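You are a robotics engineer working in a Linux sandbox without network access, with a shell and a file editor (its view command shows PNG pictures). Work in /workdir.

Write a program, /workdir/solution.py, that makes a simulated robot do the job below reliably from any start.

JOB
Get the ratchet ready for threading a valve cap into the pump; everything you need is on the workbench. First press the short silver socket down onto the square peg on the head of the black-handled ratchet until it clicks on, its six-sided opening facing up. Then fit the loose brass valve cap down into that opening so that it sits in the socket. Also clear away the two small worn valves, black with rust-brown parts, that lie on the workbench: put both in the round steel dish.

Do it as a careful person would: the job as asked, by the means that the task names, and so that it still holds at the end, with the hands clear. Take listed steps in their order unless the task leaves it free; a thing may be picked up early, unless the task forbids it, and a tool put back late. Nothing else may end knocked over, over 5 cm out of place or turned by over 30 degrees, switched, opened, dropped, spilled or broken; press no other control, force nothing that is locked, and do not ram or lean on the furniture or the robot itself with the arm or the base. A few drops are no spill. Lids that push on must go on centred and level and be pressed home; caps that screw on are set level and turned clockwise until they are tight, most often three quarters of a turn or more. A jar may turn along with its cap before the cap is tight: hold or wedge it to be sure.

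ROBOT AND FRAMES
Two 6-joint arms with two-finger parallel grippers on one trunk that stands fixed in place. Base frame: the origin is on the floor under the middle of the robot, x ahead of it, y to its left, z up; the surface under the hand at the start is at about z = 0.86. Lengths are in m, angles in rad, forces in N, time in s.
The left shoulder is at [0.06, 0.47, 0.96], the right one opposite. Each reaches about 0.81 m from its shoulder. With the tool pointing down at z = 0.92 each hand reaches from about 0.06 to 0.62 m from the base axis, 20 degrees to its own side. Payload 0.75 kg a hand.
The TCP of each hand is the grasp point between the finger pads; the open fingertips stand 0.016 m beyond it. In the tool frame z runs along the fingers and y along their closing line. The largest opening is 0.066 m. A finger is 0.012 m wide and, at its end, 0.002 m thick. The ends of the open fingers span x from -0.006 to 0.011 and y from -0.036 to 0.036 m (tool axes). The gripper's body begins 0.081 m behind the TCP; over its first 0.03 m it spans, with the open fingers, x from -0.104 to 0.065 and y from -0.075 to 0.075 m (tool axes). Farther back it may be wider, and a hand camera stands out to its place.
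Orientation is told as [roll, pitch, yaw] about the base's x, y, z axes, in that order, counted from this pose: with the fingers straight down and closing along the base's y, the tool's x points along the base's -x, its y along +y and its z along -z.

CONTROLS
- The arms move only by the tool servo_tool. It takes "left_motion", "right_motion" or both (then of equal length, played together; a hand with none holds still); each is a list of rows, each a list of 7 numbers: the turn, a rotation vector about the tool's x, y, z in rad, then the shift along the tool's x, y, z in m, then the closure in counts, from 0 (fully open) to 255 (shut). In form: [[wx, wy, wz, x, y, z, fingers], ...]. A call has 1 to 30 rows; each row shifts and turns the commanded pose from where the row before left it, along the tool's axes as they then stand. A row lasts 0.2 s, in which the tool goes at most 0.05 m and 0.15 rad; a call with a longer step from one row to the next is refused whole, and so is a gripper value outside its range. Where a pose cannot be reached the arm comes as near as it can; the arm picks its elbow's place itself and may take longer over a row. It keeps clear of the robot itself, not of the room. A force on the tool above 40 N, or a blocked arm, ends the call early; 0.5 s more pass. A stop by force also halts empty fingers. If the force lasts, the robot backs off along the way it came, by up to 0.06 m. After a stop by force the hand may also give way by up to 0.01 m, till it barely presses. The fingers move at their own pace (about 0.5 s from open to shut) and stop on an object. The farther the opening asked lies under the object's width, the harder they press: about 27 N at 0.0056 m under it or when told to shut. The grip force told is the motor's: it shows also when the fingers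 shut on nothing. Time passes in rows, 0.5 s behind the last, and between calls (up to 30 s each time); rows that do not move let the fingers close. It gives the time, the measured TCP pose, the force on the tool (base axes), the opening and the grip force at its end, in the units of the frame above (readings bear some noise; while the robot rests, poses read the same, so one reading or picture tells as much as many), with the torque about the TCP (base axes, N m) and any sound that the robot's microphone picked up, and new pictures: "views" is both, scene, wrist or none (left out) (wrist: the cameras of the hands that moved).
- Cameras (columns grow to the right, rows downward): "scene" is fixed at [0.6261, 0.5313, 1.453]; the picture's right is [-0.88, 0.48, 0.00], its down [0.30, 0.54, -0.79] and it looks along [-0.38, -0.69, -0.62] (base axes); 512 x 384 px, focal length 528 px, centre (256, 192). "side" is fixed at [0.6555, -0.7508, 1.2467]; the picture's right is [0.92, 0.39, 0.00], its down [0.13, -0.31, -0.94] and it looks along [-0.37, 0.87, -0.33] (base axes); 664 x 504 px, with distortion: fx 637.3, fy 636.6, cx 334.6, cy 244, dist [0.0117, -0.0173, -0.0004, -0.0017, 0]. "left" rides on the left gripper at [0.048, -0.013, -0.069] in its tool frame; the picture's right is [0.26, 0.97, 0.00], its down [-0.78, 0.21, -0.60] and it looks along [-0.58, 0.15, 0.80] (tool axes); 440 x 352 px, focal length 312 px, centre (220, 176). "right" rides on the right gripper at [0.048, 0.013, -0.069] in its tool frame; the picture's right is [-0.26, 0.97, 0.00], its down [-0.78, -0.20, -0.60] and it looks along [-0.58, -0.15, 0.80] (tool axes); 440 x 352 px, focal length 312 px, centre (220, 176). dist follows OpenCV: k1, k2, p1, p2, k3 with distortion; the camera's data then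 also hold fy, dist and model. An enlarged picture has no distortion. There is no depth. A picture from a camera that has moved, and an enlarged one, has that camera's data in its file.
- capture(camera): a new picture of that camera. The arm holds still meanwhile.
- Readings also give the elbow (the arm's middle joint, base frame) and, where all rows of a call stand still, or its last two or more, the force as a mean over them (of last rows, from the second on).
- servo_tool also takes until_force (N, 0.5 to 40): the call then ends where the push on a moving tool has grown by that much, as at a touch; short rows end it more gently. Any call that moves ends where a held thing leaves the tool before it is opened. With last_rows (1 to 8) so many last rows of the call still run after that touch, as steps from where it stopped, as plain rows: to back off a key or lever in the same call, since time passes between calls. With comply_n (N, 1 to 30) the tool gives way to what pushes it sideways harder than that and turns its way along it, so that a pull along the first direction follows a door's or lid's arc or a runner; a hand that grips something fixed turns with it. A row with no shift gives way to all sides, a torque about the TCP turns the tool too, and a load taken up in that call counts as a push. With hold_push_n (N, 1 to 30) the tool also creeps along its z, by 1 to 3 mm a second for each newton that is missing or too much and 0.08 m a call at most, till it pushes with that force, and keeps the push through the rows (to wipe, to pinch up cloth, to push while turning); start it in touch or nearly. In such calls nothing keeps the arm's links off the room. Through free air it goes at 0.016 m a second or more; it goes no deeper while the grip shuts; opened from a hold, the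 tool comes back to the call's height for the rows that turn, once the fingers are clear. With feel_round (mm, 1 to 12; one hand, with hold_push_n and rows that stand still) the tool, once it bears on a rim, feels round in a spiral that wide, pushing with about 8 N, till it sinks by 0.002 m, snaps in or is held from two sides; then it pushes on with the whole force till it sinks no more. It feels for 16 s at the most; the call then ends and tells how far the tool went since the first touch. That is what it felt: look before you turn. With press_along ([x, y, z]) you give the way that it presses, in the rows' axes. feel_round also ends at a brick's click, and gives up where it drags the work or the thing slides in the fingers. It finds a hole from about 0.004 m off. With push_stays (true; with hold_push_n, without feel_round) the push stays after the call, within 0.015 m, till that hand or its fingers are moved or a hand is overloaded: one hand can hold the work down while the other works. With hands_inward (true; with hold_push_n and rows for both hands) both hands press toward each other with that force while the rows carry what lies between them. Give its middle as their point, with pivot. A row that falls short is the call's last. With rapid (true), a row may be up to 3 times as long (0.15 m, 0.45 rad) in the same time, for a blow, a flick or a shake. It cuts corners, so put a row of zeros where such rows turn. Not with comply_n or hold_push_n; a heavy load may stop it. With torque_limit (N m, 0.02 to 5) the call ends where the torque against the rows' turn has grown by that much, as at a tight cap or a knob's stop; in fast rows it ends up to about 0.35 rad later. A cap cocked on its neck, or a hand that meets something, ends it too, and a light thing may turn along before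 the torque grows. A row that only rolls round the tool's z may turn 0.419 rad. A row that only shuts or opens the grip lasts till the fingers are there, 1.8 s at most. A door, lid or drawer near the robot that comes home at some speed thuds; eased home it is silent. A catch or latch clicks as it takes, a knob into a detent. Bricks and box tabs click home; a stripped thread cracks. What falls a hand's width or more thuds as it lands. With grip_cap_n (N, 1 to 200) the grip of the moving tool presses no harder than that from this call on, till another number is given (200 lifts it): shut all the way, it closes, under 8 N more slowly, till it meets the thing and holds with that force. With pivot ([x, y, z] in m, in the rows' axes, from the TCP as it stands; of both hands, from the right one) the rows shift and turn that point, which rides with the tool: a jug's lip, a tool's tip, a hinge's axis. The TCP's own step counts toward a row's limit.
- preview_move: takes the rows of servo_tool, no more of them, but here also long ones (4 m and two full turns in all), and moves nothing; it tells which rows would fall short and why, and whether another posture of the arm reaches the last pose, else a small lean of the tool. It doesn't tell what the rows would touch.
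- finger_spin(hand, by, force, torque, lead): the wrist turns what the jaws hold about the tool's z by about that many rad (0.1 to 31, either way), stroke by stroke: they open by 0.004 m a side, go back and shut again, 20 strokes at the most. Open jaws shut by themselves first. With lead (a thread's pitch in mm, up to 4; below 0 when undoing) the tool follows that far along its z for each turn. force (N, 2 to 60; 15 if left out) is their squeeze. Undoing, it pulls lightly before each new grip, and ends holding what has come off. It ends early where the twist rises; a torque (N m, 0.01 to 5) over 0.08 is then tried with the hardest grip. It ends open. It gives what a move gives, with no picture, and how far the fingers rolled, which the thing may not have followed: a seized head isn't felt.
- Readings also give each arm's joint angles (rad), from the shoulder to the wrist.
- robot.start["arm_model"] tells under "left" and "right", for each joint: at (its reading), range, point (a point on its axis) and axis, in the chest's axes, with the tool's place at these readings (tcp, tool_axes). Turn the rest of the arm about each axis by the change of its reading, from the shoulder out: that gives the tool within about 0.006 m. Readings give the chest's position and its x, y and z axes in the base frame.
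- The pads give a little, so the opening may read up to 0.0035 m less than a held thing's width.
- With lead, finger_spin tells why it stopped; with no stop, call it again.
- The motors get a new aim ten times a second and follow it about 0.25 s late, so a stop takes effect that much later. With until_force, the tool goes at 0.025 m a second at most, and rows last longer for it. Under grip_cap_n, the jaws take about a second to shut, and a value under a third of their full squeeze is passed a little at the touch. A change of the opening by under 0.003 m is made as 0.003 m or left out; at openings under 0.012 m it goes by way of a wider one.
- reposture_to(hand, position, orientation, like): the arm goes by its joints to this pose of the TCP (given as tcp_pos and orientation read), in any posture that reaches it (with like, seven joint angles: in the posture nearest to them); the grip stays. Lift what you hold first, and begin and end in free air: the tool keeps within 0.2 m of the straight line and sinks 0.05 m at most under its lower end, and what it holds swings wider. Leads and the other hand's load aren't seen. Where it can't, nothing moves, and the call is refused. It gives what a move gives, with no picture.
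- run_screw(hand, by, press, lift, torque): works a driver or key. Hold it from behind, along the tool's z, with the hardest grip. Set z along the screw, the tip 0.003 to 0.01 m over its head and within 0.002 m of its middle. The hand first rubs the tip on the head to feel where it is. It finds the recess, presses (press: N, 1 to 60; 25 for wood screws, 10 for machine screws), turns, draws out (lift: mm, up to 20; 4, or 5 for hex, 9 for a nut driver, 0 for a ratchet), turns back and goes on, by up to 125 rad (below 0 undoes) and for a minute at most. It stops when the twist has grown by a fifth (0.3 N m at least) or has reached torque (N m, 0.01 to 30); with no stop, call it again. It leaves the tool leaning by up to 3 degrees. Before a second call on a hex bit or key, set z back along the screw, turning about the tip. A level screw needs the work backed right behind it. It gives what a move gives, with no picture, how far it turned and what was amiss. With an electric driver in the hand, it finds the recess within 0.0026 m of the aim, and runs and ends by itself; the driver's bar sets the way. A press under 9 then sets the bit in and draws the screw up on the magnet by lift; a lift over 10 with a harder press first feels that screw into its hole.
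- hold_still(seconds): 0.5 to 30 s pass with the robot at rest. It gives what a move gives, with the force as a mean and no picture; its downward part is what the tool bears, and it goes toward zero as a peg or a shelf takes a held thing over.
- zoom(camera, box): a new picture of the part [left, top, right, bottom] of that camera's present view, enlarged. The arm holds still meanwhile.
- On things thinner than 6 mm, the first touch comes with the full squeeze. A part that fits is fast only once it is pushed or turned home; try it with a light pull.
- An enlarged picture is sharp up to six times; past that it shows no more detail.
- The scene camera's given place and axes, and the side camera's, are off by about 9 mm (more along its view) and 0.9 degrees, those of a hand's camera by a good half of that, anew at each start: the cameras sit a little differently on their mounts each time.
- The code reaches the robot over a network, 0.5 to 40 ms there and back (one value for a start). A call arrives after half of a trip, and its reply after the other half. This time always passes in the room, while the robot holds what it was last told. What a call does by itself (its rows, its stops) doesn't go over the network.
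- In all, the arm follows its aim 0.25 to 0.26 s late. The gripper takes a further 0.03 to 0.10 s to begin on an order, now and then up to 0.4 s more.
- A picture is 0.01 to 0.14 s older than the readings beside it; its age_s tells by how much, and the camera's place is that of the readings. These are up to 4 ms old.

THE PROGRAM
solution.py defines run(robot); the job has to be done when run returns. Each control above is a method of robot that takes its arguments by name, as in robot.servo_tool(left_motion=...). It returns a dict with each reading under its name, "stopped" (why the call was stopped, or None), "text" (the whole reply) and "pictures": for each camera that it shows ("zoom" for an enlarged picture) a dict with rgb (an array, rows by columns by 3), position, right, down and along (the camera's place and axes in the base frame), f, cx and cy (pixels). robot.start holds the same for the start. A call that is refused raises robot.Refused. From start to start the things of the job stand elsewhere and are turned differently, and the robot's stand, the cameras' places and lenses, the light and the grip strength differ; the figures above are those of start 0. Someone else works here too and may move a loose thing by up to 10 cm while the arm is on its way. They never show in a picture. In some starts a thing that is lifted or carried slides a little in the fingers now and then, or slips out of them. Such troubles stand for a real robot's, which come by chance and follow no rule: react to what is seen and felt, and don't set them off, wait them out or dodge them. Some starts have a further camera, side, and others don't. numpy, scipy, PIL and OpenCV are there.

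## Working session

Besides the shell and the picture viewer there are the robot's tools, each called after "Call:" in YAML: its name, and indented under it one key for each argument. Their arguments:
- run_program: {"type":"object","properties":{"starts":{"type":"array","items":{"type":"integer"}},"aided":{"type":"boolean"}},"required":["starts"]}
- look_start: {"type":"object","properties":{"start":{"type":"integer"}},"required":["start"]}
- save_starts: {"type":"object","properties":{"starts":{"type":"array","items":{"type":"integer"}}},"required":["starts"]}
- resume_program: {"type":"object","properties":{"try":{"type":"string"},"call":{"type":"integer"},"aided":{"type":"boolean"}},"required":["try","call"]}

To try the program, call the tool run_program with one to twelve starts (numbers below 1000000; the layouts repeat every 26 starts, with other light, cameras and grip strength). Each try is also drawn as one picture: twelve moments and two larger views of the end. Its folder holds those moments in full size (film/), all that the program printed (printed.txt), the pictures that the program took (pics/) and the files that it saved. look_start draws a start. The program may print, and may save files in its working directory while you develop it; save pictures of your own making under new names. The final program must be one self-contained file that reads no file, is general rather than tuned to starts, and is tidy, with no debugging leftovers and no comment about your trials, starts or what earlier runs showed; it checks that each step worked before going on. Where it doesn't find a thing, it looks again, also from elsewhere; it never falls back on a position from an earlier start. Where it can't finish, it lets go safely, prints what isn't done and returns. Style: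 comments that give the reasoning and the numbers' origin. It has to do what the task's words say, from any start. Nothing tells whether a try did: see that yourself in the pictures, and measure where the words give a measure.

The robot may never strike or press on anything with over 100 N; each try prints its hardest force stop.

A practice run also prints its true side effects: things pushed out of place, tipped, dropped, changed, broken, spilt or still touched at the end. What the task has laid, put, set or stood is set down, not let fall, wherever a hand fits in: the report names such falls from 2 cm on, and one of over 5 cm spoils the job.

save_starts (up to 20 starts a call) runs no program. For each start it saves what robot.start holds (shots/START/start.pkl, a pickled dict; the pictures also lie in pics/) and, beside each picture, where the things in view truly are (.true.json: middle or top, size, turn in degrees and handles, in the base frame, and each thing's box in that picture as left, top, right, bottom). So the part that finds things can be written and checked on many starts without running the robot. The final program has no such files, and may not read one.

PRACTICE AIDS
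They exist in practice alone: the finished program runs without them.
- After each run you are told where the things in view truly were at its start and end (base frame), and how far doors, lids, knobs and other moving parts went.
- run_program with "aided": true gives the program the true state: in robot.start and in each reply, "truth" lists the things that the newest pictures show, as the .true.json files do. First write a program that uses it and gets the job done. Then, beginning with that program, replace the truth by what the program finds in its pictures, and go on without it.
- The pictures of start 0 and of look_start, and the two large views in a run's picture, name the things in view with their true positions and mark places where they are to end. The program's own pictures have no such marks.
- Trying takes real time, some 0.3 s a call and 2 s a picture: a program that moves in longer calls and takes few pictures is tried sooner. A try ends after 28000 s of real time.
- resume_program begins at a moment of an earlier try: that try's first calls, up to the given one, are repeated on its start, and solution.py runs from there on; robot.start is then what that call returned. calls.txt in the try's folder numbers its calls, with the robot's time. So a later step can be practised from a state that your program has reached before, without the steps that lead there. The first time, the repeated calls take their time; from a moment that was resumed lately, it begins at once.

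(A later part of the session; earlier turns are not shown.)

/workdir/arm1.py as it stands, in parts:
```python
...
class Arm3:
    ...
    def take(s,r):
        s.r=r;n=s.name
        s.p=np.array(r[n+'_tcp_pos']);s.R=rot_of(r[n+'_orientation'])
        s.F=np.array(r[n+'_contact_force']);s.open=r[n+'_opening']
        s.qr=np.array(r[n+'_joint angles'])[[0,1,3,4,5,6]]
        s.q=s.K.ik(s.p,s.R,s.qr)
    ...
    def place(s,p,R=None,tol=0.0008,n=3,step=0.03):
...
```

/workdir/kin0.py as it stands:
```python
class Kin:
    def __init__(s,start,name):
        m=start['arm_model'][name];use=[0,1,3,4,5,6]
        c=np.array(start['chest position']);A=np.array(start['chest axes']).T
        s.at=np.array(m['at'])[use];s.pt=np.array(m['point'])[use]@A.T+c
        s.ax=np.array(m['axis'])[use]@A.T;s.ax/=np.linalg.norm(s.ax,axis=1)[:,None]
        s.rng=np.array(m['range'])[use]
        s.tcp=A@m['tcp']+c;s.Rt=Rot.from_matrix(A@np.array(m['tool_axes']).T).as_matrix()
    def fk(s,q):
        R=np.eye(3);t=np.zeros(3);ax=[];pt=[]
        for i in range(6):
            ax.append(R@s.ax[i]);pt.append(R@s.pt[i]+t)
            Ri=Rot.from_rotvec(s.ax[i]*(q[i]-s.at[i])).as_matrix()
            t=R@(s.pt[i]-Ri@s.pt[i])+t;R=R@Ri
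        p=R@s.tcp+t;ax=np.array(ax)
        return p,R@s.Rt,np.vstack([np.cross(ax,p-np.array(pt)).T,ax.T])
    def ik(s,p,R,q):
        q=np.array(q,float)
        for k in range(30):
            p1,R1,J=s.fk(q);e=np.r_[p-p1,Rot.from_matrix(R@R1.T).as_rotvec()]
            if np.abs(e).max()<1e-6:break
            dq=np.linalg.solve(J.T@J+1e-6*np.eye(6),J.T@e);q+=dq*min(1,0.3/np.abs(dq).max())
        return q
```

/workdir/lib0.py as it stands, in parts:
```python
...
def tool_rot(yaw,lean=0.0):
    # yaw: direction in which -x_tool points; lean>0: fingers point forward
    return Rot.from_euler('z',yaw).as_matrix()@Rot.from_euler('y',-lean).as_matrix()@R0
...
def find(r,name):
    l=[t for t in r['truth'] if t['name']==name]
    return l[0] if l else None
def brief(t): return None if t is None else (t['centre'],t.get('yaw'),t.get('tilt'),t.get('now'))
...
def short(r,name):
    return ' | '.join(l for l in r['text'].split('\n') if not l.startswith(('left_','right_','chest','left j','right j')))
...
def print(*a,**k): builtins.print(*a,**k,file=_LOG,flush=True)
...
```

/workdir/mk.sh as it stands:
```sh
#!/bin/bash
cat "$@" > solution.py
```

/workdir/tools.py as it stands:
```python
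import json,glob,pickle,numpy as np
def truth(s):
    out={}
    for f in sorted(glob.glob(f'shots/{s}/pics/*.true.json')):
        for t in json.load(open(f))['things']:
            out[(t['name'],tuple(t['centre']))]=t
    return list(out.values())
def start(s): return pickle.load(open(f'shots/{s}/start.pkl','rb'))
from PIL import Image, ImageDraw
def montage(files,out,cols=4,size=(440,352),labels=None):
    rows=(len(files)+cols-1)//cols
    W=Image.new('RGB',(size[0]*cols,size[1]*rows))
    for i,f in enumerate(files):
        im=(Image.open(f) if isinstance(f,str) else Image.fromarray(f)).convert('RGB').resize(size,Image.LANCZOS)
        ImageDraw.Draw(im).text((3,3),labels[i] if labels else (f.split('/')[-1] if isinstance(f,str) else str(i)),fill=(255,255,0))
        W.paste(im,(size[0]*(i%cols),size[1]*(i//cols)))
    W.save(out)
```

Call:
run_program:
  starts: [26,21,23]
  aided: true

```text
start 26: the program ran to its end; ended at 25 s after 28 calls; force stops 1, the hardest at 40 N; side effects: socket is still touched; picture: runs/011_start26/film.png
truly, at the start (base frame, m): ratchet wrench drive middle [0.36, 0.042, 0.887], turned to -0.0 degrees (shut 0.0, open 360.0); brass valve cap middle [0.516, 0.066, 0.873], turned -172.0 degrees; wrench socket middle [0.417, 0.13, 0.876], turned -42.0 degrees; worn valve middle [0.41, -0.048, 0.869], turned 50.0 degrees; steel parts dish middle [0.414, -0.218, 0.881], turned -31.0 degrees; worn valve middle [0.412, 0.04, 0.869], turned -33.0 degrees; ratchet wrench middle [0.36, 0.153, 0.874], turned -90.0 degrees; coupler sleeve middle [0.618, 0.218, 1.209], slid to -0.0 (shut 0.0, open 0.005); wheel middle [0.593, -0.084, 0.962], turned to -0.0 degrees (shut 0.0, open 360.0); off button middle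 [0.616, -0.112, 1.194], slid to -0.0 (shut 0.0, open 0.004); on button middle [0.616, -0.112, 1.214], slid to -0.0 (shut 0.0, open 0.004); brass blanking plug middle [0.685, 0.083, 1.208], turned 0.0 degrees; flat screwdriver middle [0.552, 0.467, 0.87], turned 1.0 degrees; pressure knob middle [0.689, 0.218, 1.279], turned to 0.0 degrees (shut 0.0, open 330.0); warning tag middle [0.689, -0.256, 1.099], turned to -0.0 degrees (shut 0.0, open 80.0)
truly, at the end (base frame, m): ratchet wrench drive middle [0.36, 0.042, 0.887], turned to 0.0 degrees (shut 0.0, open 360.0); brass valve cap middle [0.516, 0.066, 0.873], turned -172.0 degrees; wrench socket middle [0.359, 0.042, 0.909], turned -90.0 degrees; worn valve middle [0.41, -0.048, 0.869], turned 50.0 degrees; steel parts dish middle [0.414, -0.218, 0.881], turned -31.0 degrees; worn valve middle [0.412, 0.04, 0.869], turned -33.0 degrees; ratchet wrench middle [0.36, 0.153, 0.874], turned -90.0 degrees; wheel middle [0.593, -0.084, 0.962], turned to -0.0 degrees (shut 0.0, open 360.0); off button middle [0.616, -0.112, 1.194], slid to -0.0 (shut 0.0, open 0.004); on button middle [0.616, -0.112, 1.214], slid to -0.0 (shut 0.0, open 0.004); coupler sleeve middle [0.618, 0.218, 1.209], slid to -0.0 (shut 0.0, open 0.005); brass blanking plug middle [0.685, 0.083, 1.208], turned 0.0 degrees; flat screwdriver middle [0.552, 0.467, 0.87], turned 1.0 degrees
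truly, parts that move: ratchet wrench drive turns from 0 (shut) to 360 (open) degrees: -0 at the start, -0 to -0 on the way, 0 at the end; coupler sleeve slides from 0 (shut) to 5 (open) mm: -0 at the start, -0 to -0 on the way, -0 at the end; wheel turns from 0 (shut) to 360 (open) degrees: -0 at the start, -0 to -0 on the way, -0 at the end; off button slides from 0 (shut) to 4 (open) mm: -0 at the start, -0 to -0 on the way, -0 at the end; on button slides from 0 (shut) to 4 (open) mm: -0 at the start, -0 to -0 on the way, -0 at the end; pressure knob turns from 0 (shut) to 330 (open) degrees: 0 at the start, 0 to 0 on the way, 0 at the end; warning tag turns from 0 (shut) to 80 (open) degrees: -0 at the start, -0 to -0 on the way, -0 at the end; torque setting grip turns from 0 (shut) to 300 (open) degrees: 0 at the start, 0 to 0 on the way, 0 at the end

start 21: the program ran to its end; ended at 26 s after 30 calls; force stops 1, the hardest at 40 N; side effects: socket is still touched; picture: runs/011_start21/film.png
truly, at the start (base frame, m): ratchet wrench drive middle [0.36, 0.042, 0.887], turned to -0.0 degrees (shut 0.0, open 360.0); brass valve cap middle [0.493, 0.053, 0.873], turned 128.0 degrees; wrench socket middle [0.493, 0.191, 0.876], turned 174.0 degrees; worn valve middle [0.44, 0.01, 0.869], turned -163.0 degrees; steel parts dish middle [0.447, -0.213, 0.881], turned 129.0 degrees; worn valve middle [0.403, 0.198, 0.869], turned -106.0 degrees; ratchet wrench middle [0.36, 0.153, 0.874], turned -90.0 degrees; ratchet wrench reversing dial middle [0.36, 0.042, 0.863], turned to -0.0 degrees (shut 0.0, open 40.0); coupler sleeve middle [0.618, 0.218, 1.209], slid to -0.0 (shut 0.0, open 0.005); wheel middle [0.593, -0.084, 0.962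], turned to -0.0 degrees (shut 0.0, open 360.0); off button middle [0.616, -0.112, 1.194], slid to -0.0 (shut 0.0, open 0.004); on button middle [0.616, -0.112, 1.214], slid to -0.0 (shut 0.0, open 0.004); relief valve middle [0.68, 0.061, 1.144], turned 0.0 degrees; brass blanking plug middle [0.685, 0.083, 1.208], turned 0.0 degrees; flat screwdriver middle [0.552, 0.467, 0.87], turned 1.0 degrees; pressure knob middle [0.689, 0.218, 1.279], turned to 0.0 degrees (shut 0.0, open 330.0)
truly, at the end (base frame, m): ratchet wrench drive middle [0.36, 0.042, 0.887], turned to -0.1 degrees (shut 0.0, open 360.0); brass valve cap middle [0.493, 0.053, 0.873], turned 128.0 degrees; wrench socket middle [0.359, 0.041, 0.909], turned -175.0 degrees; worn valve middle [0.44, 0.01, 0.869], turned -163.0 degrees; steel parts dish middle [0.447, -0.213, 0.881], turned 129.0 degrees; worn valve middle [0.403, 0.198, 0.869], turned -106.0 degrees; ratchet wrench reversing dial middle [0.36, 0.042, 0.863], turned to 0.0 degrees (shut 0.0, open 40.0); ratchet wrench middle [0.36, 0.153, 0.874], turned -90.0 degrees; wheel middle [0.593, -0.084, 0.962], turned to -0.0 degrees (shut 0.0, open 360.0); relief valve middle [0.68, 0.061, 1.144], turned 0.0 degrees; off button middle [0.616, -0.112, 1.194], slid to -0.0 (shut 0.0, open 0.004); on button middle [0.616, -0.112, 1.214], slid to -0.0 (shut 0.0, open 0.004); coupler sleeve middle [0.618, 0.218, 1.209], slid to -0.0 (shut 0.0, open 0.005); brass blanking plug middle [0.685, 0.083, 1.208], turned 0.0 degrees
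truly, parts that move: ratchet wrench drive turns from 0 (shut) to 360 (open) degrees: -0 at the start, -0.1 to -0 on the way, -0.1 at the end; ratchet wrench reversing dial turns from 0 (shut) to 40 (open) degrees: -0 at the start, -0 to -0 on the way, 0 at the end; coupler sleeve slides from 0 (shut) to 5 (open) mm: -0 at the start, -0 to -0 on the way, -0 at the end; wheel turns from 0 (shut) to 360 (open) degrees: -0 at the start, -0 to -0 on the way, -0 at the end; off button slides from 0 (shut) to 4 (open) mm: -0 at the start, -0 to -0 on the way, -0 at the end; on button slides from 0 (shut) to 4 (open) mm: -0 at the start, -0 to -0 on the way, -0 at the end; pressure knob turns from 0 (shut) to 330 (open) degrees: 0 at the start, 0 to 0 on the way, 0 at the end; torque setting grip turns from 0 (shut) to 300 (open) degrees: 0 at the start, 0 to 0 on the way, 0 at the end

start 23: the program ran to its end; ended at 16 s after 22 calls; force stops 0; side effects: socket is still touched; picture: runs/011_start23/film.png
truly, at the start (base frame, m): ratchet wrench drive middle [0.31, 0.042, 0.887], turned to -0.0 degrees (shut 0.0, open 360.0); brass valve cap middle [0.408, 0.141, 0.873], turned 46.0 degrees; wrench socket middle [0.45, 0.259, 0.876], turned 136.0 degrees; worn valve middle [0.416, -0.054, 0.869], turned -34.0 degrees; steel parts dish middle [0.33, -0.217, 0.881], turned 140.0 degrees; worn valve middle [0.427, 0.055, 0.869], turned -44.0 degrees; ratchet wrench middle [0.31, 0.153, 0.874], turned -90.0 degrees; ratchet wrench reversing dial middle [0.31, 0.042, 0.863], turned to -0.0 degrees (shut 0.0, open 40.0); coupler sleeve middle [0.568, 0.218, 1.209], slid to -0.0 (shut 0.0, open 0.005); wheel middle [0.543, -0.084, 0.962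], turned to -0.0 degrees (shut 0.0, open 360.0); off button middle [0.566, -0.112, 1.194], slid to -0.0 (shut 0.0, open 0.004); on button middle [0.566, -0.112, 1.214], slid to -0.0 (shut 0.0, open 0.004); brass blanking plug middle [0.635, 0.083, 1.208], turned 0.0 degrees; pressure knob middle [0.639, 0.218, 1.279], turned to 0.0 degrees (shut 0.0, open 330.0); flat screwdriver middle [0.502, 0.468, 0.87], turned 1.0 degrees; warning tag middle [0.639, -0.255, 1.099], turned to -0.0 degrees (shut 0.0, open 80.0)
truly, at the end (base frame, m): ratchet wrench drive middle [0.31, 0.042, 0.887], turned to -0.1 degrees (shut 0.0, open 360.0); brass valve cap middle [0.408, 0.141, 0.873], turned 46.0 degrees; wrench socket middle [0.312, 0.048, 0.906], turned 95.0 degrees; worn valve middle [0.416, -0.054, 0.869], turned -34.0 degrees; steel parts dish middle [0.33, -0.217, 0.881], turned 140.0 degrees; worn valve middle [0.427, 0.055, 0.869], turned -44.0 degrees; ratchet wrench reversing dial middle [0.31, 0.042, 0.863], turned to 0.0 degrees (shut 0.0, open 40.0); ratchet wrench middle [0.31, 0.153, 0.874], turned -90.0 degrees; wheel middle [0.543, -0.084, 0.962], turned to -0.0 degrees (shut 0.0, open 360.0); off button middle [0.566, -0.112, 1.194], slid to -0.0 (shut 0.0, open 0.004); coupler sleeve middle [0.568, 0.218, 1.209], slid to -0.0 (shut 0.0, open 0.005); on button middle [0.566, -0.112, 1.214], slid to -0.0 (shut 0.0, open 0.004); flat screwdriver middle [0.502, 0.468, 0.87], turned 1.0 degrees; brass blanking plug middle [0.635, 0.083, 1.208], turned 0.0 degrees
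truly, parts that move: ratchet wrench drive turns from 0 (shut) to 360 (open) degrees: -0 at the start, -0.1 to 0.7 on the way, -0.1 at the end; ratchet wrench reversing dial turns from 0 (shut) to 40 (open) degrees: -0 at the start, -0 to -0 on the way, 0 at the end; coupler sleeve slides from 0 (shut) to 5 (open) mm: -0 at the start, -0 to -0 on the way, -0 at the end; wheel turns from 0 (shut) to 360 (open) degrees: -0 at the start, -0 to -0 on the way, -0 at the end; off button slides from 0 (shut) to 4 (open) mm: -0 at the start, -0 to -0 on the way, -0 at the end; on button slides from 0 (shut) to 4 (open) mm: -0 at the start, -0 to -0 on the way, -0 at the end; pressure knob turns from 0 (shut) to 330 (open) degrees: 0 at the start, 0 to 0 on the way, 0 at the end; warning tag turns from 0 (shut) to 80 (open) degrees: -0 at the start, -0 to -0 on the way, -0 at the end
```

```bash
cd /workdir; for d in runs/011*; do echo == $d; cat $d/log.txt | cut -c1-200; done
```

```text
== runs/011_start21
  goto [ 0.2  -0.42  1.09] [ 0.4 -0.9 -1.7]
  goto [0.493 0.191 0.941] [-1.2 -0.6 -0.8]
  place [0.491 0.191 0.89 ] [[-0.7, -0.2, 0.6]] [  5.   8.  11.  -4. -10.   8.]
socket ([0.451, 0.227, 0.876], -174.0, 0) tcp [0.4907 0.191  0.8905] drive ([0.36, 0.042, 0.887], -0.0)
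  goto [0.491 0.191 0.95 ] [-0.9  1.7 -0.3]
  goto [0.451 0.227 0.941] [0.  0.4 0.1]
  place [0.45  0.228 0.89 ] [[-0.8, 0.4, -0.8], [-0.4, -0.2, 1.1]] [ 6. 11.  6. -8. -7. 10.]
socket ([0.451, 0.227, 0.876], -174.0, 0) tcp [0.4497 0.2281 0.891 ] drive ([0.36, 0.042, 0.887], -0.0)
  fingers 0 0.0275 28.2 None
  goto [0.45  0.228 0.94 ] [-0.9  2.5 -1.9]
socket ([0.447, 0.227, 0.925], -175.0, 1) tcp [0.4489 0.2303 0.9381] drive ([0.36, 0.042, 0.887], -0.0)
TRY 6 0 yaw [-54.97205769 -59.        ]
  place [0.36  0.042 0.942] [[0.5, 0.4, -2.4]] [  3.   5.  12.   2. -14.   6.]
socket ([0.356, 0.038, 0.925], -175.0, 1) tcp [0.3605 0.0424 0.9396] drive ([0.36, 0.042, 0.887], -0.0)
  place [0.364 0.046 0.927] [[0.2, 0.8, 0.0], [-0.5, -0.0, 1.2]] [ 2. 11.  4.  6. -7.  5.]
socket ([0.36, 0.042, 0.914], -175.0, 1) tcp [0.364  0.0464 0.9278] drive ([0.36, 0.042, 0.887], -0.0)
  goto [0.364 0.046 0.924] [-0.9 -1.3 -0.3]
   o [-1. 20.  9.  4. -3. -1.] [-8.  12.8  3.7] clock: 21.7
socket ([0.359, 0.041, 0.909], -175.0, 1) tcp [0.3629 0.0451 0.9228] drive ([0.36, 0.042, 0.887], -0.0)
   o [-1. 31. 15.  4. -2. -1.] [-3.7  4.  12.4] clock: 22.5
socket ([0.359, 0.041, 0.909], -175.0, 1) tcp [0.3629 0.0452 0.9228] drive ([0.36, 0.042, 0.887], -0.0)
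   o [-1. 41. 22.  4. -2. -0.] [  8.1 -11.8  25.1] clock: 23.3
socket ([0.359, 0.041, 0.909], -175.0, 1) tcp [0.3631 0.0452 0.9228] drive ([0.36, 0.042, 0.887], -0.0)
   o [-1. 52. 27.  4. -1. -0.] [  9.7 -11.1  28.4] clock: 24.1
socket ([0.359, 0.041, 0.909], -175.0, 1) tcp [0.363  0.0453 0.9227] drive ([0.36, 0.042, 0.887], -0.0)
   o [-1. 62. 32.  4. -0. -0.] [ 0.8 -1.3 26.4] clock: 24.9
socket ([0.359, 0.041, 0.909], -175.0, 1) tcp [0.3629 0.0454 0.9226] drive ([0.36, 0.042, 0.887], -0.1)
   stop: stopped in row 1 (left hand): the force on the tool passed its limit at 40 N (the readings
   o [0. 0. 0. 0. 0. 0.] [-2.6  4.  -0.8] clock: 25.9 | stops so far: 1, the hardest at 40 N | stopped in row 1 (left hand): the force on the tool passed its limit at 40 N (the readings are fr
socket ([0.359, 0.041, 0.909], -175.0, 1) tcp [0.3628 0.0453 0.9223] drive ([0.36, 0.042, 0.887], -0.1)
== runs/011_start23
  goto [ 0.2  -0.42  1.09] [ 3.4  0.2 -0.4]
  goto [0.45  0.259 0.941] [-0.1 -0.4 -1. ]
  place [0.449 0.26  0.89 ] [[-0.2, -0.7, -0.5]] [ 3.  8.  8.  0. -3.  3.]
socket ([0.45, 0.259, 0.876], 136.0, 0) tcp [0.4487 0.2594 0.8894] drive ([0.31, 0.042, 0.887], -0.0)
  fingers 0 0.0281 23.8 None
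  goto [0.448 0.258 0.94 ] [ 0.   1.8 -0.1]
socket ([0.451, 0.262, 0.926], 136.0, 1) tcp [0.4477 0.2595 0.9394] drive ([0.31, 0.042, 0.887], -0.0)
TRY 0 2.0 yaw [-59.71028037 -90.        ]
  place [0.31  0.042 0.942] [[0.5, 0.9, -0.9]] [ 1.  5. 11.  8. -8.  0.]
socket ([0.315, 0.048, 0.927], 89.0, 1) tcp [0.3105 0.0429 0.9411] drive ([0.31, 0.042, 0.887], -0.0)
  place [0.308 0.037 0.926] [[-0.2, 0.0, 0.2]] [ 1.  6. 10.  7. -7. -1.]
socket ([0.312, 0.042, 0.912], 90.0, 0) tcp [0.3073 0.0369 0.9263] drive ([0.31, 0.042, 0.887], -0.0)
  goto [0.307 0.037 0.922] [ 0.1 -0.7  0.6]
   o [ 1. 15. 20.  7. -8. -5.] [ 3.1 -3.8 13.1] clock: 12.9
socket ([0.312, 0.042, 0.909], 90.0, 0) tcp [0.3074 0.0361 0.9227] drive ([0.31, 0.042, 0.887], -0.0)
   o [ 1. 29. 18.  5.  3. -5.] [ 2.4 -2.1 16.1] clock: 13.7
socket ([0.312, 0.042, 0.909], 90.0, 0) tcp [0.3073 0.0362 0.9226] drive ([0.31, 0.042, 0.887], -0.0)
   o [ 1. 36. 18.  9.  3. -2.] [ 5.  -5.7 19.1] clock: 14.4
socket ([0.312, 0.042, 0.909], 90.0, 0) tcp [0.3072 0.038  0.9196] drive ([0.31, 0.042, 0.887], 0.5)
   o [ 4. 44. 19.  6.  4.  0.] [ 1.8 -1.8 21. ] clock: 15.2
socket ([0.312, 0.044, 0.909], 90.0, 6) tcp [0.3072 0.0396 0.9171] drive ([0.31, 0.042, 0.887], 0.7)
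   o [ 5. 35. 19.  8.  1. -7.] [ 0.2  2.6 15.2] clock: 15.9
socket ([0.312, 0.048, 0.906], 95.0, 23) tcp [0.3064 0.0431 0.9053] drive ([0.31, 0.042, 0.887], -0.1)
== runs/011_start26
  goto [ 0.2  -0.42  1.09] [ 1.6 -0.2 -0.4]
  goto [0.417 0.13  0.941] [-2.1  4.9 -3.5]
  place [0.416 0.131 0.89 ] [[-1.1, -0.2, 0.5], [-0.1, 0.3, 0.8]] [ 3. 11.  7.  1. -7.  5.]
socket ([0.417, 0.13, 0.876], -42.0, 0) tcp [0.4157 0.1314 0.8907] drive ([0.36, 0.042, 0.887], -0.0)
  fingers 0 0.0273 33.1 None
  goto [0.415 0.13  0.94 ] [ 0.3  0.5 -1.1]
socket ([0.418, 0.131, 0.925], -43.0, 1) tcp [0.4154 0.1309 0.9394] drive ([0.36, 0.042, 0.887], -0.0)
TRY 0 0 yaw [-54.97205769 -89.        ]
  place [0.36  0.042 0.942] [[0.6, 0.1, -2.2]] [ 2.  8.  8.  5. -7.  1.]
socket ([0.362, 0.042, 0.925], -90.0, 1) tcp [0.3606 0.0421 0.9398] drive ([0.36, 0.042, 0.887], -0.0)
  place [0.359 0.042 0.927] [[0.8, 0.3, -0.8], [-0.7, 0.4, 0.6], [-0.4, -0.0, 0.9]] [  2.   8.   9.   6. -11.   0.]
socket ([0.359, 0.042, 0.913], -90.0, 1) tcp [0.3582 0.0421 0.9277] drive ([0.36, 0.042, 0.887], -0.0)
  place [0.359 0.042 0.927] [[0.8, -0.4, 0.1], [0.2, 0.7, -0.1]] [ 3. 10.  7.  7. -6.  0.]
socket ([0.36, 0.042, 0.912], -90.0, 1) tcp [0.3594 0.0428 0.9266] drive ([0.36, 0.042, 0.887], -0.0)
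  goto [0.359 0.043 0.923] [-0.8 -0.6  0.4]
   o [ 2. 23.  9.  5. -3. -0.] [-5.2  8.4  6.7] clock: 21.6
socket ([0.36, 0.042, 0.909], -90.0, 1) tcp [0.3585 0.0423 0.923 ] drive ([0.36, 0.042, 0.887], -0.0)
   o [ 2. 32. 16.  5. -3. -0.] [  9.6 -10.9  21.4] clock: 22.3
socket ([0.36, 0.042, 0.909], -90.0, 1) tcp [0.3586 0.0422 0.9229] drive ([0.36, 0.042, 0.887], -0.0)
   o [ 2. 43. 22.  5. -2. -0.] [ 4.9 -5.8 22.5] clock: 23.1
socket ([0.36, 0.042, 0.909], -90.0, 1) tcp [0.3586 0.0422 0.9228] drive ([0.36, 0.042, 0.887], -0.0)
   o [ 2. 54. 26.  3.  1.  1.] [  9.5 -10.9  29.6] clock: 23.8
socket ([0.359, 0.042, 0.909], -90.0, 1) tcp [0.3586 0.0422 0.9227] drive ([0.36, 0.042, 0.887], 0.0)
   stop: stopped in row 1 (left hand): the force on the tool passed its limit at 40 N (the readings
   o [0. 0. 0. 0. 0. 0.] [-1.   2.4 -0.1] clock: 24.9 | stops so far: 1, the hardest at 40 N | stopped in row 1 (left hand): the force on the tool passed its limit at 40 N (the readings are fr
socket ([0.359, 0.042, 0.909], -90.0, 1) tcp [0.3584 0.0423 0.9229] drive ([0.36, 0.042, 0.887], 0.0)
```

```bash
cd /workdir; python3 -c "
from tools import *
f=lambda s,k:[x for x in sorted(glob.glob(f'runs/011_start{s}/pics/*{k}.png'))]
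montage([f(26,'zoom')[1],f(26,'zoom')[-1],f(26,'left')[-1],f(23,'zoom')[3],f(21,'zoom')[-1],'runs/010_start26/pics/'+sorted(x.split('/')[-1] for x in glob.glob('runs/010_start26/pics/*zoom.png'))[4]],'m.png',cols=3,size=(600,455))"
```

```text
(no output)
```

View /workdir/m.png

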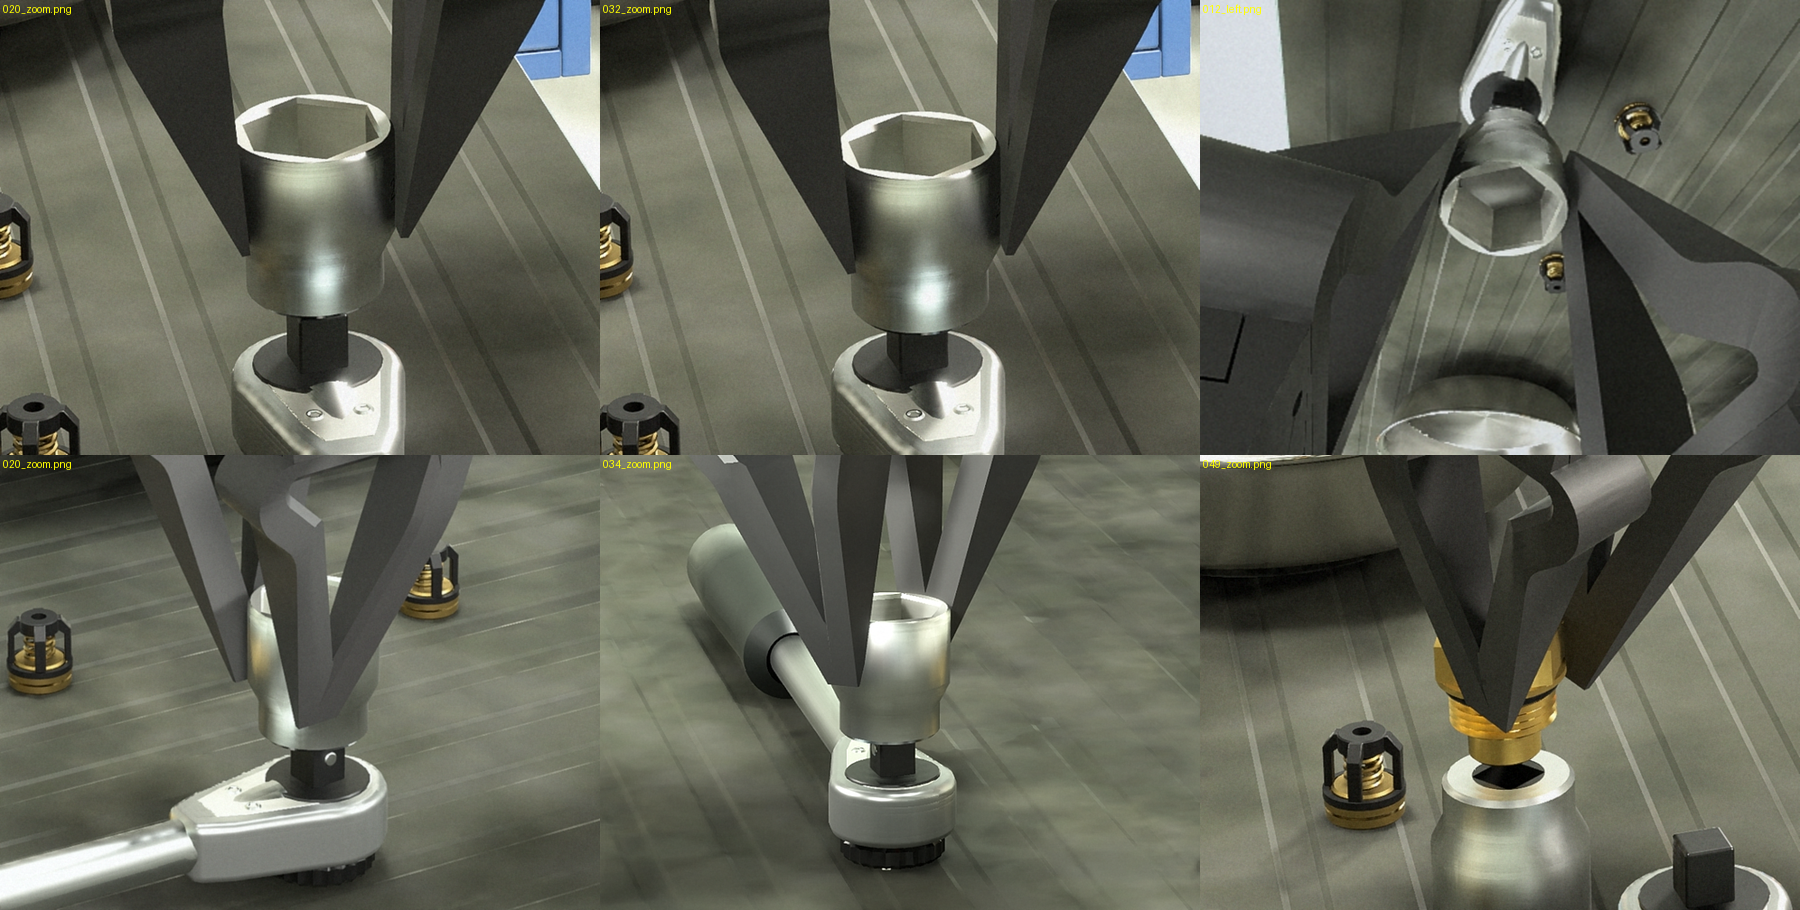

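```bash
cd /workdir; for s in 26 21 23; do tail -n +10 runs/011_start$s/calls.txt | tr '\n' ';'; echo; done; cat > e6.py <<'E'
def run(robot):
    print(robot.start.keys())
    def see():
        r=robot.capture(camera='left');t=find(r,'wrench socket');d=find(r,'ratchet wrench drive');print(brief(t),brief(d))
    see()
    r=robot.servo_tool(left_motion=[[0,0,0,0,0,0,255]]*5,hold_push_n=20,feel_round=2,press_along=[float(np.sin(0.1)),0,float(np.cos(0.1))]);print(short(r,'left'),r['left_tcp_pos'],r['left_contact_force'])
    see()
E
./mk.sh lib0.py e6.py
```

```text
10 11.5 s capture;11 12.8 s servo_tool;12 14.5 s servo_tool;13 16.2 s servo_tool;14 16.2 s zoom;15 18.0 s servo_tool;16 19.7 s servo_tool;17 19.7 s zoom;18 20.9 s servo_tool;19 21.6 s servo_tool;20 21.6 s zoom;21 22.3 s servo_tool;22 22.3 s zoom;23 23.1 s servo_tool;24 23.1 s zoom;25 23.8 s servo_tool;26 23.8 s zoom;27 24.9 s servo_tool;28 24.9 s zoom;
10 13.4 s servo_tool;11 14.3 s servo_tool;12 14.3 s capture;13 16.9 s servo_tool;14 16.9 s capture;15 18.2 s servo_tool;16 20.0 s servo_tool;17 20.0 s zoom;18 21.0 s servo_tool;19 21.7 s servo_tool;20 21.8 s zoom;21 22.5 s servo_tool;22 22.5 s zoom;23 23.3 s servo_tool;24 23.3 s zoom;25 24.1 s servo_tool;26 24.1 s zoom;27 24.9 s servo_tool;28 24.9 s zoom;29 25.9 s servo_tool;30 25.9 s zoom;
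10 11.3 s servo_tool;11 11.3 s zoom;12 12.2 s servo_tool;13 12.9 s servo_tool;14 12.9 s zoom;15 13.7 s servo_tool;16 13.7 s zoom;17 14.4 s servo_tool;18 14.4 s zoom;19 15.2 s servo_tool;20 15.2 s zoom;21 15.9 s servo_tool;22 15.9 s zoom;
```

Call:
resume_program:
  try: "runs/011_start26"
  call: 18
  aided: true

```text
start 26: the program ran to its end; ended at 38 s after 3 calls; force stops 0; side effects: socket is still touched; picture: runs/012_start26/film.png
truly, at the start (base frame, m): ratchet wrench drive middle [0.36, 0.042, 0.887], turned to -0.0 degrees (shut 0.0, open 360.0); brass valve cap middle [0.516, 0.066, 0.873], turned -172.0 degrees; wrench socket middle [0.417, 0.13, 0.876], turned -42.0 degrees; worn valve middle [0.41, -0.048, 0.869], turned 50.0 degrees; steel parts dish middle [0.414, -0.218, 0.881], turned -31.0 degrees; worn valve middle [0.412, 0.04, 0.869], turned -33.0 degrees; ratchet wrench middle [0.36, 0.153, 0.874], turned -90.0 degrees; coupler sleeve middle [0.618, 0.218, 1.209], slid to -0.0 (shut 0.0, open 0.005); wheel middle [0.593, -0.084, 0.962], turned to -0.0 degrees (shut 0.0, open 360.0); off button middle [0.616, -0.112, 1.194], slid to -0.0 (shut 0.0, open 0.004); on button middle [0.616, -0.112, 1.214], slid to -0.0 (shut 0.0, open 0.004); brass blanking plug middle [0.685, 0.083, 1.208], turned 0.0 degrees; flat screwdriver middle [0.552, 0.467, 0.87], turned 1.0 degrees; pressure knob middle [0.689, 0.218, 1.279], turned to 0.0 degrees (shut 0.0, open 330.0); warning tag middle [0.689, -0.256, 1.099], turned to -0.0 degrees (shut 0.0, open 80.0)
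truly, at the end (base frame, m): ratchet wrench drive middle [0.36, 0.042, 0.887], turned to 5.6 degrees (shut 0.0, open 360.0); brass valve cap middle [0.516, 0.066, 0.873], turned -172.0 degrees; wrench socket middle [0.358, 0.043, 0.909], turned -90.0 degrees; worn valve middle [0.41, -0.048, 0.869], turned 50.0 degrees; steel parts dish middle [0.414, -0.218, 0.881], turned -31.0 degrees; worn valve middle [0.412, 0.04, 0.869], turned -33.0 degrees; ratchet wrench middle [0.36, 0.153, 0.874], turned -90.0 degrees; wheel middle [0.593, -0.084, 0.962], turned to -0.0 degrees (shut 0.0, open 360.0); off button middle [0.616, -0.112, 1.194], slid to -0.0 (shut 0.0, open 0.004); on button middle [0.616, -0.112, 1.214], slid to -0.0 (shut 0.0, open 0.004); coupler sleeve middle [0.618, 0.218, 1.209], slid to -0.0 (shut 0.0, open 0.005); brass blanking plug middle [0.685, 0.083, 1.208], turned 0.0 degrees; flat screwdriver middle [0.552, 0.467, 0.87], turned 1.0 degrees
truly, parts that move: ratchet wrench drive turns from 0 (shut) to 360 (open) degrees: -0 at the start, -0 to 5.6 on the way, 5.6 at the end; coupler sleeve slides from 0 (shut) to 5 (open) mm: -0 at the start, -0 to -0 on the way, -0 at the end; wheel turns from 0 (shut) to 360 (open) degrees: -0 at the start, -0 to -0 on the way, -0 at the end; off button slides from 0 (shut) to 4 (open) mm: -0 at the start, -0 to -0 on the way, -0 at the end; on button slides from 0 (shut) to 4 (open) mm: -0 at the start, -0 to -0 on the way, -0 at the end; pressure knob turns from 0 (shut) to 330 (open) degrees: 0 at the start, 0 to 0 on the way, 0 at the end; warning tag turns from 0 (shut) to 80 (open) degrees: -0 at the start, -0 to -0 on the way, -0 at the end; torque setting grip turns from 0 (shut) to 300 (open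) degrees: 0 at the start, 0 to 0 on the way, 0 at the end
```

```bash
cd /workdir; cat $(ls -d runs/* | tail -1)/log.txt
```

```text
dict_keys(['stopped', 'text', 'clock', 'left_tcp_pos', 'left_orientation', 'left_contact_force', 'left_ft_torque', 'left_opening', 'left_grip_force', 'left_joint angles', 'left_elbow', 'right_tcp_pos', 'right_orientation', 'right_contact_force', 'right_ft_torque', 'right_opening', 'right_grip_force', 'right_joint angles', 'right_elbow', "left joints allow a turn about the tool's z of", 'chest position', 'chest axes', 'truth', 'pictures', 'arm_model'])
([0.36, 0.042, 0.909], -90.0, 1, None) ([0.36, 0.042, 0.887], None, None, -0.0)
clock: 37.6 | the left tool went since the first touch: [-0.0015, 0.0009, -0.0002] [0.3571, 0.0433, 0.9228] [5.3, -8.8, 10.9]
([0.358, 0.043, 0.909], -90.0, 0, None) ([0.36, 0.042, 0.887], None, None, 5.6)
```

```bash
cd /workdir; cat > e6.py <<'E'
def run(robot):
    L=Arm3(robot,'left');L.grip=255
    def see():
        r=robot.capture(camera='left');t=find(r,'wrench socket');d=find(r,'ratchet wrench drive');print(brief(t),brief(d),L.p);return t,d
    R=tool_rot(np.radians(-89),0.1)
    for fr,push in ((4,12),(3,10),(5,10)):
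        r=robot.servo_tool(left_motion=[[0,0,0,0,0,0,255]]*5,hold_push_n=push,feel_round=fr);L.take(r);print(short(r,'left'),r['left_tcp_pos'],r['left_contact_force'])
        t,d=see()
        if t['tilt']>8 or t['centre'][2]<0.903:break
        L.cp,L.cR,_=L.K.fk(L.q+L.lag);L.cq=L.q+L.lag
        R=Rot.from_euler('z',np.radians((d['now']-t['yaw']+45)%90-45)).as_matrix()@L.R
        L.place(L.p+np.array(d['centre'])+[0,0,0.025]-t['centre'],R);see()
E
./mk.sh lib0.py kin0.py arm1.py e6.py
```

```text
(no output)
```

Call:
resume_program:
  try: "runs/011_start26"
  call: 18
  aided: true

```text
start 26: the program ran to its end; ended at 81 s after 18 calls; force stops 0; side effects: socket is still touched; picture: runs/013_start26/film.png
truly, at the start (base frame, m): ratchet wrench drive middle [0.36, 0.042, 0.887], turned to -0.0 degrees (shut 0.0, open 360.0); brass valve cap middle [0.516, 0.066, 0.873], turned -172.0 degrees; wrench socket middle [0.417, 0.13, 0.876], turned -42.0 degrees; worn valve middle [0.41, -0.048, 0.869], turned 50.0 degrees; steel parts dish middle [0.414, -0.218, 0.881], turned -31.0 degrees; worn valve middle [0.412, 0.04, 0.869], turned -33.0 degrees; ratchet wrench middle [0.36, 0.153, 0.874], turned -90.0 degrees; coupler sleeve middle [0.618, 0.218, 1.209], slid to -0.0 (shut 0.0, open 0.005); wheel middle [0.593, -0.084, 0.962], turned to -0.0 degrees (shut 0.0, open 360.0); off button middle [0.616, -0.112, 1.194], slid to -0.0 (shut 0.0, open 0.004); on button middle [0.616, -0.112, 1.214], slid to -0.0 (shut 0.0, open 0.004); brass blanking plug middle [0.685, 0.083, 1.208], turned 0.0 degrees; flat screwdriver middle [0.552, 0.467, 0.87], turned 1.0 degrees; pressure knob middle [0.689, 0.218, 1.279], turned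 to 0.0 degrees (shut 0.0, open 330.0); warning tag middle [0.689, -0.256, 1.099], turned to -0.0 degrees (shut 0.0, open 80.0)
truly, at the end (base frame, m): ratchet wrench drive middle [0.355, 0.05, 0.887], turned to 46.9 degrees (shut 0.0, open 360.0); brass valve cap middle [0.516, 0.066, 0.873], turned -172.0 degrees; wrench socket middle [0.353, 0.049, 0.909], turned -45.0 degrees; worn valve middle [0.41, -0.048, 0.869], turned 50.0 degrees; steel parts dish middle [0.414, -0.218, 0.881], turned -31.0 degrees; worn valve middle [0.412, 0.04, 0.869], turned -33.0 degrees; ratchet wrench middle [0.357, 0.161, 0.874], turned -91.0 degrees; wheel middle [0.593, -0.084, 0.962], turned to -0.0 degrees (shut 0.0, open 360.0); off button middle [0.616, -0.112, 1.194], slid to -0.0 (shut 0.0, open 0.004); coupler sleeve middle [0.618, 0.218, 1.209], slid to -0.0 (shut 0.0, open 0.005); on button middle [0.616, -0.112, 1.214], slid to -0.0 (shut 0.0, open 0.004); brass blanking plug middle [0.685, 0.083, 1.208], turned 0.0 degrees; flat screwdriver middle [0.552, 0.467, 0.87], turned 1.0 degrees
truly, parts that move: ratchet wrench drive turns from 0 (shut) to 360 (open) degrees: -0 at the start, -0 to 46.9 on the way, 46.9 at the end; coupler sleeve slides from 0 (shut) to 5 (open) mm: -0 at the start, -0 to -0 on the way, -0 at the end; wheel turns from 0 (shut) to 360 (open) degrees: -0 at the start, -0 to -0 on the way, -0 at the end; off button slides from 0 (shut) to 4 (open) mm: -0 at the start, -0 to -0 on the way, -0 at the end; on button slides from 0 (shut) to 4 (open) mm: -0 at the start, -0 to -0 on the way, -0 at the end; pressure knob turns from 0 (shut) to 330 (open) degrees: 0 at the start, 0 to 0 on the way, 0 at the end; warning tag turns from 0 (shut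) to 80 (open) degrees: -0 at the start, -0 to -0 on the way, -0 at the end
```

```bash
cd /workdir; cat $(ls -d runs/* | tail -1)/log.txt
```

```text
clock: 31.6 | the left tool went since the first touch: [-0.0099, -0.0009, 0.0033] [0.3486, 0.0415, 0.9267] [10.3, -18.9, 14.3]
([0.35, 0.041, 0.912], -90.0, 0, None) ([0.351, 0.041, 0.89], None, None, 5.0) [0.3486 0.0415 0.9267]
  place [0.35  0.042 0.93 ] [[2.7, 9.7, -6.7], [-0.1, 2.5, -4.1], [-0.1, 0.8, -0.4]] [ 13.   3.  -7.  12. -16.   9.]
([0.351, 0.042, 0.915], -85.0, 2, None) ([0.357, 0.047, 0.887], None, None, 5.9) [0.3495 0.0423 0.9293]
clock: 54.4 | the left tool went since the first touch: [0.0003, 0.0, -0.0004] [0.3502, 0.0405, 0.9231] [8.4, -9.1, 12.6]
([0.352, 0.04, 0.908], -84.0, 1, None) ([0.357, 0.047, 0.887], None, None, 45.3) [0.3502 0.0405 0.9231]
  place [0.355 0.047 0.927] [[-2.6, 2.3, -3.5], [-2.1, 0.4, -3.4], [-0.6, -0.6, -3.7]] [  9.  -6. -15.  10. -20.  23.]
([0.359, 0.048, 0.909], -44.0, 2, None) ([0.357, 0.047, 0.887], None, None, 45.3) [0.3546 0.0469 0.9234]
clock: 76.1 | the left tool went since the first touch: [-0.0108, -0.0029, -0.0004] [0.3441, 0.0434, 0.923] [10.2, -18.8, 12.7]
([0.349, 0.044, 0.909], -44.0, 1, None) ([0.355, 0.05, 0.887], None, None, 44.9) [0.3441 0.0434 0.923 ]
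  place [0.35  0.049 0.926] [[1.0, 7.4, -2.4], [-1.6, 2.9, -2.8], [-1.8, -0.8, -2.6]] [ 12. -10. -24.  13. -39.  22.]
([0.353, 0.049, 0.909], -45.0, 1, None) ([0.355, 0.05, 0.887], None, None, 46.9) [0.3483 0.0486 0.9234]
```

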